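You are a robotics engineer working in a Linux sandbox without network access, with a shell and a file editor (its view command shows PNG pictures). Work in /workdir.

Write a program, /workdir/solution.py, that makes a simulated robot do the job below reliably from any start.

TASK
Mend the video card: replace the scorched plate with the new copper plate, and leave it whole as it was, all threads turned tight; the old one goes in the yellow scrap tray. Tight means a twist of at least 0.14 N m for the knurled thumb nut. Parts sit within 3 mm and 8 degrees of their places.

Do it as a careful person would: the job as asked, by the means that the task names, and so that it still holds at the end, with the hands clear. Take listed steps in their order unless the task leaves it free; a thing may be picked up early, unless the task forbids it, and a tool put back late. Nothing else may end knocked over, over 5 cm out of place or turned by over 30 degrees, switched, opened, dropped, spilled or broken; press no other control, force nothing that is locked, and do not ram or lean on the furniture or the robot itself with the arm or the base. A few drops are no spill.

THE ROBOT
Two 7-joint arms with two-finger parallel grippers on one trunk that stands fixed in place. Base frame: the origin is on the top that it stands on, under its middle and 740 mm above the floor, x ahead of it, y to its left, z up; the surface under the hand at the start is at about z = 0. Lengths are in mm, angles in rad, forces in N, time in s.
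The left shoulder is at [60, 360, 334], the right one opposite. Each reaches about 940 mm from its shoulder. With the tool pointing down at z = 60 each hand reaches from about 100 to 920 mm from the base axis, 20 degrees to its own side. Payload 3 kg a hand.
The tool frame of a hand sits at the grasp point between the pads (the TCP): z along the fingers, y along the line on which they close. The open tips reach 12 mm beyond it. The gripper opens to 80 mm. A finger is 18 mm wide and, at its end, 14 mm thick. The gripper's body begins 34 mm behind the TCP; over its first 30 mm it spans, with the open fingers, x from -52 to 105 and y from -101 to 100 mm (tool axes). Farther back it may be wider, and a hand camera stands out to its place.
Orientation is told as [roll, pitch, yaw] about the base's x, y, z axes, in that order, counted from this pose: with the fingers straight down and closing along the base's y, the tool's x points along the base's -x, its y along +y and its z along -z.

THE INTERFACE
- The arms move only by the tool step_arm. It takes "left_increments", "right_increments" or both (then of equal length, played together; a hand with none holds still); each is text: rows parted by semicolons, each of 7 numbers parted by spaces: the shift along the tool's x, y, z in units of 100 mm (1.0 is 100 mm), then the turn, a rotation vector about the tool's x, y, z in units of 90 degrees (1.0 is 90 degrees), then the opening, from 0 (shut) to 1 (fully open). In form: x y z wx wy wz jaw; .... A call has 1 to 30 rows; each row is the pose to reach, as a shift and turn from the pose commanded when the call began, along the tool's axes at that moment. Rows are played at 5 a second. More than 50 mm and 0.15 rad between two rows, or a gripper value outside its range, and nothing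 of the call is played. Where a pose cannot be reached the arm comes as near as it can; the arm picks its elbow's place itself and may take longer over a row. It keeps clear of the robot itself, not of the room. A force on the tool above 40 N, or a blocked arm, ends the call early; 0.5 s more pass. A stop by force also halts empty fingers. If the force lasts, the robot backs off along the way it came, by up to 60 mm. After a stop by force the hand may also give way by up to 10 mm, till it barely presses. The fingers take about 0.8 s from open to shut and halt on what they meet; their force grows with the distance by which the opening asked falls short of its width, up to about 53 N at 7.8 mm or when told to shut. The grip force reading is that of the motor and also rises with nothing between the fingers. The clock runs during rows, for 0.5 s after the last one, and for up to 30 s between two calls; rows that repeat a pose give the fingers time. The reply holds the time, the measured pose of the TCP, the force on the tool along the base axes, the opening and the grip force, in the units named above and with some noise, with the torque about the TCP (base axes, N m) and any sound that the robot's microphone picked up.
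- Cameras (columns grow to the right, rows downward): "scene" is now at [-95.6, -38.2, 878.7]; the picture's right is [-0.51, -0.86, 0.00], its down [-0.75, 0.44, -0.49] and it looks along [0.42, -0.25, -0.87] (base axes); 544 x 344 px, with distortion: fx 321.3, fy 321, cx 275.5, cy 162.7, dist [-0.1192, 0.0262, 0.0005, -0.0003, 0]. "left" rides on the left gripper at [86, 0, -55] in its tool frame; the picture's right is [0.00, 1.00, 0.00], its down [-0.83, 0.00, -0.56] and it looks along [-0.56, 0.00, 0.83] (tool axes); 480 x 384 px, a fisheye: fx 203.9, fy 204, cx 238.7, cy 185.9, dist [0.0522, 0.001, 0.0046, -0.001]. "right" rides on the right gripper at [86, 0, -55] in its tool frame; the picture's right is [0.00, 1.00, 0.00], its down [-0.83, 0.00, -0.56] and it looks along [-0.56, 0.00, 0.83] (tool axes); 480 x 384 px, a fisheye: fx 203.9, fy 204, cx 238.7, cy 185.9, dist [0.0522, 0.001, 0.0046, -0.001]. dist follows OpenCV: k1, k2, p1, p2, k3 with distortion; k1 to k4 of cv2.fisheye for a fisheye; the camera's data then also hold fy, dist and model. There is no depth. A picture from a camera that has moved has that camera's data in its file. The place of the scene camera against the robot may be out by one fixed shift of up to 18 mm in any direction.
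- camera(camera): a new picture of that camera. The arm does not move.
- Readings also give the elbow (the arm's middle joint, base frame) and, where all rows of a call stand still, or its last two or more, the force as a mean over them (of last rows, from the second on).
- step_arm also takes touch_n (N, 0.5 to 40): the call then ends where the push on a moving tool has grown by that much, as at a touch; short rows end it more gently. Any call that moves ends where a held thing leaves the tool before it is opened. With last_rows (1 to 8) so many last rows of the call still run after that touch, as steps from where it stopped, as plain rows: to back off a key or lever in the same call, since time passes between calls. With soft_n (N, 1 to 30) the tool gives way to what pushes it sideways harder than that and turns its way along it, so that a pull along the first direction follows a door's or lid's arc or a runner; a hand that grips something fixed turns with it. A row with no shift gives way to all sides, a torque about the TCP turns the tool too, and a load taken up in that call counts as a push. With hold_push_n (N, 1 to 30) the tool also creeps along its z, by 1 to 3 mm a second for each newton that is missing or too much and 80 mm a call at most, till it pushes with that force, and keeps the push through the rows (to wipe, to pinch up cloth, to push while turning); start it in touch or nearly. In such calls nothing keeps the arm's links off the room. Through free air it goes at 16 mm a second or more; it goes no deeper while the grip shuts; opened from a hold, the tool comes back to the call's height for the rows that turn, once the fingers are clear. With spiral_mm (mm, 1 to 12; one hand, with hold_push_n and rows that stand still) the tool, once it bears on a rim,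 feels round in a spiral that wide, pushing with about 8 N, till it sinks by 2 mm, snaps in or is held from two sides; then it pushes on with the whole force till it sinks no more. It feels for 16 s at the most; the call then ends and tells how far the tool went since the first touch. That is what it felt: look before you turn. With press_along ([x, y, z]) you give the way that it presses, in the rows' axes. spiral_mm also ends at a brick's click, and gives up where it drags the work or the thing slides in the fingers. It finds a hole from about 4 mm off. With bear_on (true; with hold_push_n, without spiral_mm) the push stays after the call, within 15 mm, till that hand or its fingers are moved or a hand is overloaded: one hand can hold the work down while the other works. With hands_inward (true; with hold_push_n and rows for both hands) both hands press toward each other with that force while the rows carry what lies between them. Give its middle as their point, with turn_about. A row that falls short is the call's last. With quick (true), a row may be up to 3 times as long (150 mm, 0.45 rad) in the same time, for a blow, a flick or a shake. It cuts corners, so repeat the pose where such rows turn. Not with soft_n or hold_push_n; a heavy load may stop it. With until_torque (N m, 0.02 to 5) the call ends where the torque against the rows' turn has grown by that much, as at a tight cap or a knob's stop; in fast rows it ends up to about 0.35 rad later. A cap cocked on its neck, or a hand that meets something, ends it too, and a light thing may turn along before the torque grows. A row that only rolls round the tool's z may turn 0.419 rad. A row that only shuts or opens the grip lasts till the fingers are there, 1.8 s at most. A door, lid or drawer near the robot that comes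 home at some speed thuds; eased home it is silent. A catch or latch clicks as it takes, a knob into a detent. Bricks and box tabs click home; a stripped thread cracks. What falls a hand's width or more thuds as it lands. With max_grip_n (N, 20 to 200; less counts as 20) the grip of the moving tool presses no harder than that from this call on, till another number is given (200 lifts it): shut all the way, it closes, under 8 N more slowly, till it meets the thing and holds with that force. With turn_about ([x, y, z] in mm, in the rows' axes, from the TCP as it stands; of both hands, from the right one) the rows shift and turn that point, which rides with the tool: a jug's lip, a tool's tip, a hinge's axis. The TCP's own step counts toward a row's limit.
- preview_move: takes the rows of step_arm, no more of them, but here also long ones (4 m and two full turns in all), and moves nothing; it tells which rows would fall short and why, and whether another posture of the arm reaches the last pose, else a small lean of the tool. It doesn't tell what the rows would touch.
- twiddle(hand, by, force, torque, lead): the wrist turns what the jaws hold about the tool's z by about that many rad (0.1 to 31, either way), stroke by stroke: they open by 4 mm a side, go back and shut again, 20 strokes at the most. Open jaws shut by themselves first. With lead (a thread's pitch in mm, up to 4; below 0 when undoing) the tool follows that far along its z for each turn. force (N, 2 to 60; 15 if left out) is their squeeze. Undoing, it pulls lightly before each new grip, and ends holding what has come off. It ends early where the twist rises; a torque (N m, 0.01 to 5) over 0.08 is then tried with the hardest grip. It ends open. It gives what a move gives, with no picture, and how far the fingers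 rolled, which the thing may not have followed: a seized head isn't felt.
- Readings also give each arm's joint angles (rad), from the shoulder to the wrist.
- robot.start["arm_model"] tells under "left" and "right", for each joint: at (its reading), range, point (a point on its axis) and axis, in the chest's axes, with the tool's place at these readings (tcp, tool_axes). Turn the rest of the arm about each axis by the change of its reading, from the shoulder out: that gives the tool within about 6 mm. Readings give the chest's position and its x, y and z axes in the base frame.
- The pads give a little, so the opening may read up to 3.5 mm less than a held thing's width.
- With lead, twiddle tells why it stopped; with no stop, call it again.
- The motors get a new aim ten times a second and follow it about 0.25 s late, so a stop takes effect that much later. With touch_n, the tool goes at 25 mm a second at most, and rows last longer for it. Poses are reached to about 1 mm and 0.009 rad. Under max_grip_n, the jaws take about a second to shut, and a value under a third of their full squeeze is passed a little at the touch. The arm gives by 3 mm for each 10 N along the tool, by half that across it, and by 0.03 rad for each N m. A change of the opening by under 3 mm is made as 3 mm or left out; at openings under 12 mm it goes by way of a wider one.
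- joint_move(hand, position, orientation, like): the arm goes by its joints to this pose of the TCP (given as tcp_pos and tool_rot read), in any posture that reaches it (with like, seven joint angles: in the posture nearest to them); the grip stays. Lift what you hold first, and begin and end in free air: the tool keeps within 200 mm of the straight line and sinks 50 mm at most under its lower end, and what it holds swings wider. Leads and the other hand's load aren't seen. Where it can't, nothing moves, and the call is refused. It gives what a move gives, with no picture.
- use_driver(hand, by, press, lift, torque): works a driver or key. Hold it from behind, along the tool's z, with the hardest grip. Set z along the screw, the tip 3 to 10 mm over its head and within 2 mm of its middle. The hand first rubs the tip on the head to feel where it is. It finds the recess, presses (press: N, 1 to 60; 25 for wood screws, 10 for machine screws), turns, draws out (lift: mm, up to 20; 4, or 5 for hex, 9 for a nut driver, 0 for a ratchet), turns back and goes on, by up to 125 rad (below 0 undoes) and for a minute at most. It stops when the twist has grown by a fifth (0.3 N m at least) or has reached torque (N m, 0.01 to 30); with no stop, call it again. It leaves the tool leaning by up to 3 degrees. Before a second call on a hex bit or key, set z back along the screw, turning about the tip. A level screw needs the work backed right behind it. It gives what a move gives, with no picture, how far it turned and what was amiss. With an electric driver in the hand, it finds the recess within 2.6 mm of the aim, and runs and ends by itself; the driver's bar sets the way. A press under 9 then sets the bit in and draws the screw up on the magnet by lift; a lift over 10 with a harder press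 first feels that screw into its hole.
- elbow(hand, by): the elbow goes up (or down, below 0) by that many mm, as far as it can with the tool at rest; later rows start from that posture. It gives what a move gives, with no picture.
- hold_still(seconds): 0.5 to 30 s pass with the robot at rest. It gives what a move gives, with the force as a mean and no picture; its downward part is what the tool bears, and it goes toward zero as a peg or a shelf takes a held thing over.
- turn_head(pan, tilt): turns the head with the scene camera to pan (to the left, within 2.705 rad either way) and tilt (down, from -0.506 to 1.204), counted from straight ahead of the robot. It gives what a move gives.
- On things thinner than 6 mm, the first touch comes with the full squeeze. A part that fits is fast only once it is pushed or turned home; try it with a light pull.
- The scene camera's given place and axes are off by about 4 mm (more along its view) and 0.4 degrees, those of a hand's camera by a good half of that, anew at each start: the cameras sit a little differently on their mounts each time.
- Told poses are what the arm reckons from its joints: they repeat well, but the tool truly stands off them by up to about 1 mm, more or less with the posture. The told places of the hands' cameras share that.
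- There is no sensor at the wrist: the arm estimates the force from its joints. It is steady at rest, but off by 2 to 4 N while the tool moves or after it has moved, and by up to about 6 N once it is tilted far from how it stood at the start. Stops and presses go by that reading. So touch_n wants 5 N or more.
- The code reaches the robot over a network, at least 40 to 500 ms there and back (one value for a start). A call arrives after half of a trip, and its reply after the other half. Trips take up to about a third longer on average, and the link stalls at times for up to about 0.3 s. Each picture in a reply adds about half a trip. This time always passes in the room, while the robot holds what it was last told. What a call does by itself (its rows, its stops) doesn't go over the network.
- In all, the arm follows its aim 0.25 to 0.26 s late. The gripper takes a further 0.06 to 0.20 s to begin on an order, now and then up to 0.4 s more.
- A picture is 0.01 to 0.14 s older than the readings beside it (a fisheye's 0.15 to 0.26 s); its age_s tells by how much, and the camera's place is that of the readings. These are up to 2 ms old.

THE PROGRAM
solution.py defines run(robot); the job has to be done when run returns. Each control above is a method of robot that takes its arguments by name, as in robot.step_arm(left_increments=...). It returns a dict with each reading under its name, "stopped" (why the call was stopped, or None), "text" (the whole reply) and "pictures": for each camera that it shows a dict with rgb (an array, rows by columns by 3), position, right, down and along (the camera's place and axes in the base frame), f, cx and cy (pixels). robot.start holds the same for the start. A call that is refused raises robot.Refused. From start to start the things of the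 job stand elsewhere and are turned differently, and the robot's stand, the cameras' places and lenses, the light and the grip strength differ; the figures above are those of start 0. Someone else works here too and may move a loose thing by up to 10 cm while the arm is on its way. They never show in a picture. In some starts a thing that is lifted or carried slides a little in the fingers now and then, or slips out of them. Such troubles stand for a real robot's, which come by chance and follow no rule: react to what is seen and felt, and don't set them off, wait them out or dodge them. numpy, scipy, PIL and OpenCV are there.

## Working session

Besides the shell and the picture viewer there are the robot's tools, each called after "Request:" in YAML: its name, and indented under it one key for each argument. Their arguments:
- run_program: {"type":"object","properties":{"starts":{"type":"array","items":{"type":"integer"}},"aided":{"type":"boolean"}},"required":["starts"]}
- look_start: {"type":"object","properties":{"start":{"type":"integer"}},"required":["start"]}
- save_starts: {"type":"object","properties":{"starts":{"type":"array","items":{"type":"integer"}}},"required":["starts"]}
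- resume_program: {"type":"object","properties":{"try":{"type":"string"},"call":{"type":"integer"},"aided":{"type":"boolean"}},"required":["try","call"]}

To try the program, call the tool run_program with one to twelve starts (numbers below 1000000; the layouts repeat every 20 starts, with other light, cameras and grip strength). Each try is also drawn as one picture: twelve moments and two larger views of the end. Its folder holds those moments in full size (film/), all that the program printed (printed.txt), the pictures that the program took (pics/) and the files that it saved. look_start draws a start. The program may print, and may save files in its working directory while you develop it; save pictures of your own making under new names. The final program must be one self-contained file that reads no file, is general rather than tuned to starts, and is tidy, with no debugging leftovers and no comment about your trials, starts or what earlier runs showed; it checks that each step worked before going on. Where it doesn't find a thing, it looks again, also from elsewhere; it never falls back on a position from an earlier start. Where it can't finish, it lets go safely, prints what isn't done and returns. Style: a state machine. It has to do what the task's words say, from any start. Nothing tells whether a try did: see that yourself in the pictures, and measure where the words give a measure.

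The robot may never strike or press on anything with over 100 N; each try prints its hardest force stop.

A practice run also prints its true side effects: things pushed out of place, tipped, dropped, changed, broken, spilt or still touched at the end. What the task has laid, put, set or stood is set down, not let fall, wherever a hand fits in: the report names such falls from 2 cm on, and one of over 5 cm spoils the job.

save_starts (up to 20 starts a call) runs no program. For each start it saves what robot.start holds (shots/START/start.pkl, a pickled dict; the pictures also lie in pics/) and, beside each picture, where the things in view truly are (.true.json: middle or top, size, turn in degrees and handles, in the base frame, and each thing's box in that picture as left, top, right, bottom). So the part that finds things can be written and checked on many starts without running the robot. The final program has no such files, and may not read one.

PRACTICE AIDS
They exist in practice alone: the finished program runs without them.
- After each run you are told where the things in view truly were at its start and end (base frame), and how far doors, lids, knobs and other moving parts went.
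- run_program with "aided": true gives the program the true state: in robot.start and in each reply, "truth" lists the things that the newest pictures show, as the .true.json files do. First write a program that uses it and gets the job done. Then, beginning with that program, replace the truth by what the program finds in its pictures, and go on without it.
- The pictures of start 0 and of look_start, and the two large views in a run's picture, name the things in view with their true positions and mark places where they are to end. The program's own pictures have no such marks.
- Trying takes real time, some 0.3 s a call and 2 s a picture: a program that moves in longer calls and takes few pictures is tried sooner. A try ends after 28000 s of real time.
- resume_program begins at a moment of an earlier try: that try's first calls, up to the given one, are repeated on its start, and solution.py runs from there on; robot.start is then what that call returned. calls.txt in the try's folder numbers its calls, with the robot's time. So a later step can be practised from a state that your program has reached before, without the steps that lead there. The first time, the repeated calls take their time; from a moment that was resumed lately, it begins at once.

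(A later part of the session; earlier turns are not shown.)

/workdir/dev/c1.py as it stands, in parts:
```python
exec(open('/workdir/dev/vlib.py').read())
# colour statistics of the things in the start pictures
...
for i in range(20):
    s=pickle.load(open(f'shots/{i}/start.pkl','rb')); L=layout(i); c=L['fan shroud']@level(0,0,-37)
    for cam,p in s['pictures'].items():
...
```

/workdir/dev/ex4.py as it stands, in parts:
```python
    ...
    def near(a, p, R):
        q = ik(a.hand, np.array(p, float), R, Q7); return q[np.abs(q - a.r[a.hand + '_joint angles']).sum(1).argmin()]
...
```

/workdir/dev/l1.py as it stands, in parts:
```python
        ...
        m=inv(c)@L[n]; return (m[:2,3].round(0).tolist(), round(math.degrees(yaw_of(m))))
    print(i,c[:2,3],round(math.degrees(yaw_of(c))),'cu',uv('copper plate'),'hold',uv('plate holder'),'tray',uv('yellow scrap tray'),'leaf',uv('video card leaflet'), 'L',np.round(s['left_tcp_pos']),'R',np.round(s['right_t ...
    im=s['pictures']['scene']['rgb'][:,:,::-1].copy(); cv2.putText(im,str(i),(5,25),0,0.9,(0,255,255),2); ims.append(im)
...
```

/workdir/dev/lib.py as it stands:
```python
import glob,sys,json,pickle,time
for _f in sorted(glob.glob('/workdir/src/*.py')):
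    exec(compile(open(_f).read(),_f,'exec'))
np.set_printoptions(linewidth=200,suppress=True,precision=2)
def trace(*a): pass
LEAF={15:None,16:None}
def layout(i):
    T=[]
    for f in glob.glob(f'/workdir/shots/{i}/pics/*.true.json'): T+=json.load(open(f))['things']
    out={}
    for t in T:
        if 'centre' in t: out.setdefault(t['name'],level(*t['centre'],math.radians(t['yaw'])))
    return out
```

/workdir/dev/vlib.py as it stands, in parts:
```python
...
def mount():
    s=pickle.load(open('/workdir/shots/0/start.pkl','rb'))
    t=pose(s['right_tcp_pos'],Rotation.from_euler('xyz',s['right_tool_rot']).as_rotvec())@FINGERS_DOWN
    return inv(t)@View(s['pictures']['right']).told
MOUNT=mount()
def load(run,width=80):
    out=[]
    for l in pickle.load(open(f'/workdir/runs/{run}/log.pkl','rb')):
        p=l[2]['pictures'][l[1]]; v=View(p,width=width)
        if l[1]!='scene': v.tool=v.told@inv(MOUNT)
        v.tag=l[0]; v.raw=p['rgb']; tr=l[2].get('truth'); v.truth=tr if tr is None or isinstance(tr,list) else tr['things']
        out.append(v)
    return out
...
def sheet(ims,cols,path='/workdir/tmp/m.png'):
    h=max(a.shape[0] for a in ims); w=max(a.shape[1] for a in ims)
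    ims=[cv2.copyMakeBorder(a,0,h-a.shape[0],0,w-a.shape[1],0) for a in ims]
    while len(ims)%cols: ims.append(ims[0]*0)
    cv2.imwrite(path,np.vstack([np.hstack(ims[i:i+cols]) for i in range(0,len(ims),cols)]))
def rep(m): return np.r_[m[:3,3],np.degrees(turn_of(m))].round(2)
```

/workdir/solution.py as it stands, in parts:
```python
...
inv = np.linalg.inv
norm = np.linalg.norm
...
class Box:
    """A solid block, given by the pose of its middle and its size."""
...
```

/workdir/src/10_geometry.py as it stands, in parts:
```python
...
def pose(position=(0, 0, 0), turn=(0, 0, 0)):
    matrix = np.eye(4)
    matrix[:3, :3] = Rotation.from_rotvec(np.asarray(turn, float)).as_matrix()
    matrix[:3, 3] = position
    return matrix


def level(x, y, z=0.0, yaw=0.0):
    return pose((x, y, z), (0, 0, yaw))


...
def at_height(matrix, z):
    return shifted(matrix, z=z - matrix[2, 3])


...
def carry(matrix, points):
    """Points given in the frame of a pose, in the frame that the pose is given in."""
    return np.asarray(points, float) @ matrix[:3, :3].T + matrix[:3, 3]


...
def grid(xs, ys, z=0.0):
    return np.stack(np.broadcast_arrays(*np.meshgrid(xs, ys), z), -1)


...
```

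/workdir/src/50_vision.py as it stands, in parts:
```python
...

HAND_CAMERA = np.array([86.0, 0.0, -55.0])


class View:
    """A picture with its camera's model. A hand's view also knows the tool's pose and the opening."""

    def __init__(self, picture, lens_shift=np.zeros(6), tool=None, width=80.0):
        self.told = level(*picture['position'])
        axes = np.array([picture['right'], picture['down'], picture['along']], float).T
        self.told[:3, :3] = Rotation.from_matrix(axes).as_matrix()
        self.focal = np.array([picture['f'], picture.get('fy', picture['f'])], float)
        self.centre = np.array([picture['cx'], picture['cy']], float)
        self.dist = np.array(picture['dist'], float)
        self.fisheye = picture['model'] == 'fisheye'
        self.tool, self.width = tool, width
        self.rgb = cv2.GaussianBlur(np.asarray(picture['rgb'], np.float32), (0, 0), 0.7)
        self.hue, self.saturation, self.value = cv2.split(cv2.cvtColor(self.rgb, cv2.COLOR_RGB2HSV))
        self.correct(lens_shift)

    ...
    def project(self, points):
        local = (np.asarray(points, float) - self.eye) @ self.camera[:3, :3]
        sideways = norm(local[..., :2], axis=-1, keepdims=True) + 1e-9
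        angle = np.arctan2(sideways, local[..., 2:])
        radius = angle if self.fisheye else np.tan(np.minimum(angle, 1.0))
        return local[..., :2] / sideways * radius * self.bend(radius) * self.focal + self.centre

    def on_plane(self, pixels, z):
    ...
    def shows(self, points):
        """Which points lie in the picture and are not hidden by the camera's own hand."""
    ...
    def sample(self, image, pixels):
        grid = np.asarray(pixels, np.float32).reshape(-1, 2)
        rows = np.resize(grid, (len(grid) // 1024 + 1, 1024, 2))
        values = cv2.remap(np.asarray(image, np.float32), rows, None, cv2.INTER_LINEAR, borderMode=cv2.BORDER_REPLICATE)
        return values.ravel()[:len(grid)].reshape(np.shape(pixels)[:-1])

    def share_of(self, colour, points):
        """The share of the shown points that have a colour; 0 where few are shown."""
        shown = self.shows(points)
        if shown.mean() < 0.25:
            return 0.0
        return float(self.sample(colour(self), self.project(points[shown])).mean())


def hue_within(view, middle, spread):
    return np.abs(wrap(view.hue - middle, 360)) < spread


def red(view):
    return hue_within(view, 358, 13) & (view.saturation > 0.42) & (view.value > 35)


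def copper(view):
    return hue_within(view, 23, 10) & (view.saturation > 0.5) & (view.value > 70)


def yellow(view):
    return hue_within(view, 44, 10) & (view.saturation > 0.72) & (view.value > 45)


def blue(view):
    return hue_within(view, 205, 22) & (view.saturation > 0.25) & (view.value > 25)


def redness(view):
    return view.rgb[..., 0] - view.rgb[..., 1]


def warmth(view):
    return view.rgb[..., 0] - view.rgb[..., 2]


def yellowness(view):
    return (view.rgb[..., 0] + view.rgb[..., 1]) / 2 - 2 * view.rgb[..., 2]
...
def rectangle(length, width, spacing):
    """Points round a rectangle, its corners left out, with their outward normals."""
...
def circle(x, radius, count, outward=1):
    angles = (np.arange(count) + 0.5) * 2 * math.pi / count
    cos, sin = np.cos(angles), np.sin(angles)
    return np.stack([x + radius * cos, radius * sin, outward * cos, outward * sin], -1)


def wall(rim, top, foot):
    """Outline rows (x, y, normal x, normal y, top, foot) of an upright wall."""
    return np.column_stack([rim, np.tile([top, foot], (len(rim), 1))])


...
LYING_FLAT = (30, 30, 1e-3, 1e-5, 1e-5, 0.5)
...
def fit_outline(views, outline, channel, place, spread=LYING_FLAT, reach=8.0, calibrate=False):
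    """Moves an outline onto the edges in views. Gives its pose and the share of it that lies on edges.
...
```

```bash
cd /workdir && python3 - <<'E'
p='src/50_vision.py'; s=open(p).read()
a=s.index("def red(view):"); b=s.index("def redness(view):")
s=s[:a]+'''def red(view):
    return hue_within(view, 2, 12) & (view.saturation > 0.36) & (view.value > 0.3)


def copper(view):
    return hue_within(view, 23, 8) & (view.saturation > 0.44) & (view.value > 0.95)


def brown(view):
    return hue_within(view, 22, 18) & (view.saturation > 0.15) & (view.value < 0.95)


def yellow(view):
    return hue_within(view, 42, 9) & (view.saturation > 0.6) & (view.value > 0.3)


def blue(view):
    return hue_within(view, 204, 20) & (view.saturation > 0.28) & (view.value > 0.2)


def pale(view):
    return (view.saturation < 0.22) & (view.value > 0.6)


'''+s[b:]
s=s.replace('''        self.hue, self.saturation, self.value = cv2.split(cv2.cvtColor(self.rgb, cv2.COLOR_RGB2HSV))
''','''        self.hue, self.saturation, value = cv2.split(cv2.cvtColor(self.rgb, cv2.COLOR_RGB2HSV))
        self.value = value / np.median(value[value > 25])
''')
s=s.replace('''    """A picture with its camera's model. A hand's view also knows the tool's pose and the opening."""''','''    """A picture with its camera's model. A hand's view also knows the tool's pose and the opening.

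    Its value is the brightness as a multiple of the picture's usual one.
    """''')
a=s.index("    def share_of("); b=s.index("def hue_within")
s=s[:a]+'''
def colour_at(views, colour, points):
    """For each view and point: 1 where it has the colour, 0 where not, nan where it isn't shown."""
    return np.array([np.where(view.shows(points), view.sample(colour(view), view.project(points)), np.nan)
                     for view in views])


def mean_of(values, axis=None, least=1):
    """The mean of what is known, and 0 where too little is."""
    known = np.isfinite(values).sum(axis)
    return np.where(known >= least, np.nansum(values, axis) / np.maximum(known, 1), 0.0)


'''+s[b:]
s=s.replace("HAND_CAMERA = np.array([86.0, 0.0, -55.0])\n","HAND_CAMERA = np.array([86.0, 0.0, -55.0])\n")
open(p,'w').write(s)
E
cat > src/55_things.py <<'E'
# ----------------------------------------------------------------------------- the things of the job

STUD_SPACING = 86.0
STUD_TOP = 65.5
COOLER_TOP = 52.0
SEAT_TOP = 20.0
NUT_TOP = 76.0
HOLDER_TOP = 19.0
TRAY_FLOOR = 4.0
LEAFLET_WIDTH = 420.0
LEAFLET_LEAN = 0.47


def cooler_outline():
    rim = rectangle(160, 58, 4)
    sides, ends = rim[rim[:, 2] == 0], rim[(rim[:, 2] != 0) & (np.abs(rim[:, 1]) > 11)]
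    fans = [wall(circle(x, 22.6, 32, -1), 0, np.nan) for x in (-33, 33)]
    return np.vstack([wall(sides, 0, -10.5), wall(ends, 0, np.nan), *fans])


class Kind:
    """A kind of thing: its size, the turn that leaves it looking the same, and how it shows in pictures."""

    def __init__(self, size, period, outline, channel, colour, face):
        self.size, self.period, self.outline, self.channel, self.colour = size, period, outline, channel, colour
        self.face = face

    def points(self, z=0.0, margin=0.0, spacing=12.0):
        spans = [size / 2 + margin for size in self.size[:2]]
        return grid(*(np.linspace(-span, span, 2 + int(2 * span / spacing)) for span in spans), z).reshape(-1, 3)

    def fit(self, views, place, spread=LYING_FLAT, reach=6.0):
        """The pose near a guess that fits the views, and how sure it is that this thing lies there."""
        spread = tuple(spread[:5]) + (spread[5] if self.period else 1e-5,)
        place, quality = fit_outline(views, self.outline, self.channel, place, spread, reach)
        face = carry(place, grid(*(np.linspace(-side, side, 8) / 2 for side in self.face)))
        return place, quality * min(1.0, float(mean_of(colour_at(views, self.colour, face), least=8)) / 0.45)

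    def guesses(self, views, near, z, reach, count=4):
        """Poses at a height round a point where a patch of the thing's colour has about its shape."""
        step = max(2.0, self.face[1] / 12)
        offsets = np.arange(-reach - self.face[0], reach + self.face[0], step)
        points = grid(near[0] + offsets, near[1] + offsets, z)
        seen = mean_of(colour_at(views, self.colour, points), 0).astype(np.float32)
        half = math.ceil(0.75 * self.face[0] / step) + 3
        patch = grid(*[np.arange(-half, half + 1) * step] * 2)
        yaws, scores = np.arange(0, max(self.period, 0.1), 0.13), []
        for yaw in yaws:
            beyond = (np.abs(carry(level(0, 0, 0, -yaw), patch)[..., :2]) - np.array(self.face) / 2).max(-1)
            inside, round_it = beyond < 0, (beyond > step) & (beyond < 4 * step)
            scores.append(cv2.filter2D(seen, -1, (inside / inside.sum() - round_it / round_it.sum()).astype(np.float32)))
        score = np.max(scores, 0) * (norm(points[..., :2] - near[:2], axis=-1) < reach)
        for _ in range(count):
            cell = np.unravel_index(score.argmax(), score.shape)
            if score[cell] < 0.12:
                return
            yield level(*points[cell], yaws[np.argmax([layer[cell] for layer in scores])])
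            score[norm(points - points[cell], axis=-1) < 0.7 * self.face[0]] = 0

    def find(self, views, near, z, reach, spread=LYING_FLAT):
        """The pose of the thing within reach of a point, or None."""
        fits = [self.fit(views, guess, spread, 8.0) for guess in self.guesses(views, near, z, reach)]
        place, quality = max(fits, key=lambda fit: fit[1], default=(None, 0.0))
        return place if quality > SURE else None


SURE = 0.55
COOLER = Kind((188, 58, 32), math.pi, cooler_outline(), redness, red, (160, 58))
NUT = Kind((20, 20, 24), 0, np.vstack([wall(circle(0, 9.9, 24), 0, 0), wall(circle(0, 2.6, 8, -1), 0, 0)]),
           whiteness, pale, (17, 17))
NEW_PLATE = Kind((40, 40, 6), math.pi / 2, wall(rectangle(40, 40, 3), 0, -6), warmth, copper, (40, 40))
OLD_PLATE = Kind((40, 40, 6), math.pi / 2, wall(rectangle(40, 40, 3), 0, np.nan), warmth, brown, (40, 40))
TRAY = Kind((104, 104, 24), math.pi / 2, wall(rectangle(104, 104, 8), 0, -24), yellowness, yellow, (104, 104))


def red_patches(view):
    """Where a view shows large red patches on a blue ground, the likeliest first."""
    count, labels = cv2.connectedComponents(cv2.dilate(red(view).astype(np.uint8), np.ones((3, 3))))
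    found = []
    for label in range(1, count):
        pixels = np.argwhere(labels == label)[:, ::-1]
        middle = view.on_plane(pixels.mean(0), COOLER_TOP)
        if len(pixels) > 25 and norm(middle[:2]) < 900:
            ground = mean_of(colour_at([view], blue, middle * (1, 1, 0) + grid(*[np.linspace(-130, 130, 14)] * 2)))
            found.append((len(pixels) * (float(ground) + 0.02), middle))
    return [middle for _, middle in sorted(found, key=lambda item: -item[0])]


def find_leaflet(views, card):
    """The pose of the middle of the leaflet's lower edge, with y pointing behind it, or None.

    Seen from the front it is a pale band of known width with the coloured table before and beside it.
    """
    step, half = 5.0, LEAFLET_WIDTH / 2
    offsets = np.arange(-600, 600, step)
    x, y = np.moveaxis(grid(np.arange(-56, 57) * step, np.arange(-8, 9) * step)[..., :2], -1, 0)
    band = (np.abs(x) < half) & (y > 0) & (y < 30)
    before = (np.abs(x) < half) & (y < 0) & (y > -30)
    beside = (np.abs(x) > half + 12) & (np.abs(y - 5) < 20)
    ground = grid(offsets, offsets)
    seen = colour_at(views, pale, carry(card, ground))
    shown, seen = np.isfinite(seen).any(0), np.nan_to_num(seen, nan=1.0).min(0)
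    seen = np.where(shown, seen, 0.5).astype(np.float32)
    best, best_score = None, 0.45
    for yaw in np.concatenate([np.arange(-0.6, 0.6, 0.02) + side for side in (0, math.pi)]):
        cells = (carry(level(0, 0, 0, yaw), ground)[..., :2] - offsets[0]) / step
        turned = cv2.remap(seen, cells.astype(np.float32), None, cv2.INTER_LINEAR, borderValue=0.5)
        inside, *outside = (cv2.filter2D(turned, -1, (part / part.sum()).astype(np.float32))
                            for part in (band, before, beside & (x < 0), beside & (x > 0)))
        score = inside - outside[0] - 0.25 * (outside[1] + outside[2])
        score *= (np.abs(ground[..., 0]) < 250) & (np.abs(ground[..., 1] - 210) < 160)
        cell = np.unravel_index(score.argmax(), score.shape)
        if score[cell] > best_score:
            best, best_score = card @ level(0, 0, 0, yaw) @ level(*ground[cell]), score[cell]
    return best


def leaflet_solids(edge):
    face = edge @ pose(turn=(-LEAFLET_LEAN, 0, 0)) @ level(0, 10, 300)
    return [Box(face, (LEAFLET_WIDTH + 30, 20, 300)), Box(edge @ level(0, 170, 268), (LEAFLET_WIDTH + 30, 70, 268))]


def card_solids(card):
    solids = {'board': Box(card @ level(0, 0, 19), (270, 90, 19))}
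    for end in (-1, 1):
        solids[f'stud {end}'] = Box(card @ level(end * STUD_SPACING, 0, STUD_TOP), (4, 4, STUD_TOP))
        solids[f'bracket {end}'] = Box(card @ level(end * 112, 0, 40), (4, 90, 40))
    return solids


E
cat > dev/t4.py <<'E'
exec(open('/workdir/dev/vlib.py').read())
for i in range(20):
    s=pickle.load(open(f'shots/{i}/start.pkl','rb')); L=layout(i); c=L['fan shroud']@level(0,0,-37)
    V=[]
    for cam,p in s['pictures'].items():
        v=View(p)
        if cam!='scene': v.tool=v.told@inv(MOUNT)
        V.append(v)
        if cam=='scene': sv=v
    t0=time.time(); P=red_patches(sv); e=find_leaflet(V,c); 
    tr=L.get('video card leaflet'); tr=None if tr is None else at_height(tr@level(0,-96.5),0)
    print(i,[carry(inv(c),p)[:2].round() for p in P[:2]], None if e is None else rep(inv(c if tr is None else tr)@e)[[0,1,5]], round(time.time()-t0,2))
E
python3 dev/t4.py
python3 - <<'E'
exec(open('/workdir/dev/vlib.py').read())
V=load('012_start32'); card=level(195,70,0,-math.pi/2)
# bracket height and position by two views
ims=[]
for k in (30,34,25,33):
    v=V[k]; im=cv2.resize(v.raw[:,:,::-1],None,fx=2,fy=2,interpolation=cv2.INTER_CUBIC)
    for z,col in ((12,(255,0,0)),(30,(0,255,0)),(40,(0,0,255))):
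        for p in v.project(carry(card,[(-108,y,z) for y in range(-45,46,15)])): cv2.circle(im,tuple((p*2+.5).astype(int)),2,col,-1)
    ims.append(im)
sheet(ims,2)
E
```

```text
0 [array([-9.,  6.]), array([133., 260.])] [ 214.48 -266.67 -136.77] 1.25
1 [array([-16.,  -2.]), array([ 96., 222.])] [ 3.61  1.78 -0.02] 1.27
2 [array([-12.,  10.]), array([ 65., 250.])] [ 278.76 -259.74 -142.37] 1.3
3 [array([-17.,   5.]), array([-39., 286.])] [10.09  7.64  1.56] 1.32
4 [array([-5., -2.]), array([ 79., 137.])] [-1.47 -1.42  0.67] 1.24
5 [array([-3.,  3.]), array([-165.,  286.])] [-267.43 -562.78  171.  ] 1.24
6 [array([-6., -2.]), array([ 97., 185.])] [-5.13 -3.21  1.  ] 1.23
7 [array([-6., -1.]), array([-200.,  269.])] [-298.27 -546.19  164.71] 1.24
8 [array([-0., -4.]), array([214., -27.])] None 1.25
9 [array([-0.,  7.]), array([ 79., 230.])] [ -19.67 -364.72 -168.52] 1.26
10 [array([-20.,  -0.]), array([-209.,  270.])] [ 254.74 -375.02  170.12] 1.26
11 [array([-34.,  20.]), array([-182.,  220.])] [ 4.88 18.44  1.61] 1.24
12 [array([ 8., -4.]), array([-145.,  275.])] [2.45 6.74 1.31] 1.27
13 [array([-34.,  20.]), array([-163.,  126.])] [-240.29 -391.88  166.  ] 1.27
14 [array([-27.,   5.]), array([-215.,  205.])] [16.4  15.54  1.33] 1.23
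15 [array([-5.,  0.]), array([157., -92.])] [ 245. -355. -180.] 1.22
16 [array([-9., -0.]), array([-58., 265.])] [ 140. -350. -180.] 1.23
17 [array([-13.,  10.]), array([-176.,  217.])] [ 272.89 -206.47 -174.73] 1.25
18 [array([-33.,   3.]), array([-150.,  134.])] [ 1.78  6.54 -0.39] 1.28
19 [array([-10.,  -3.]), array([114., 291.])] [ 271.94 -586.44 -172.85] 1.23
```

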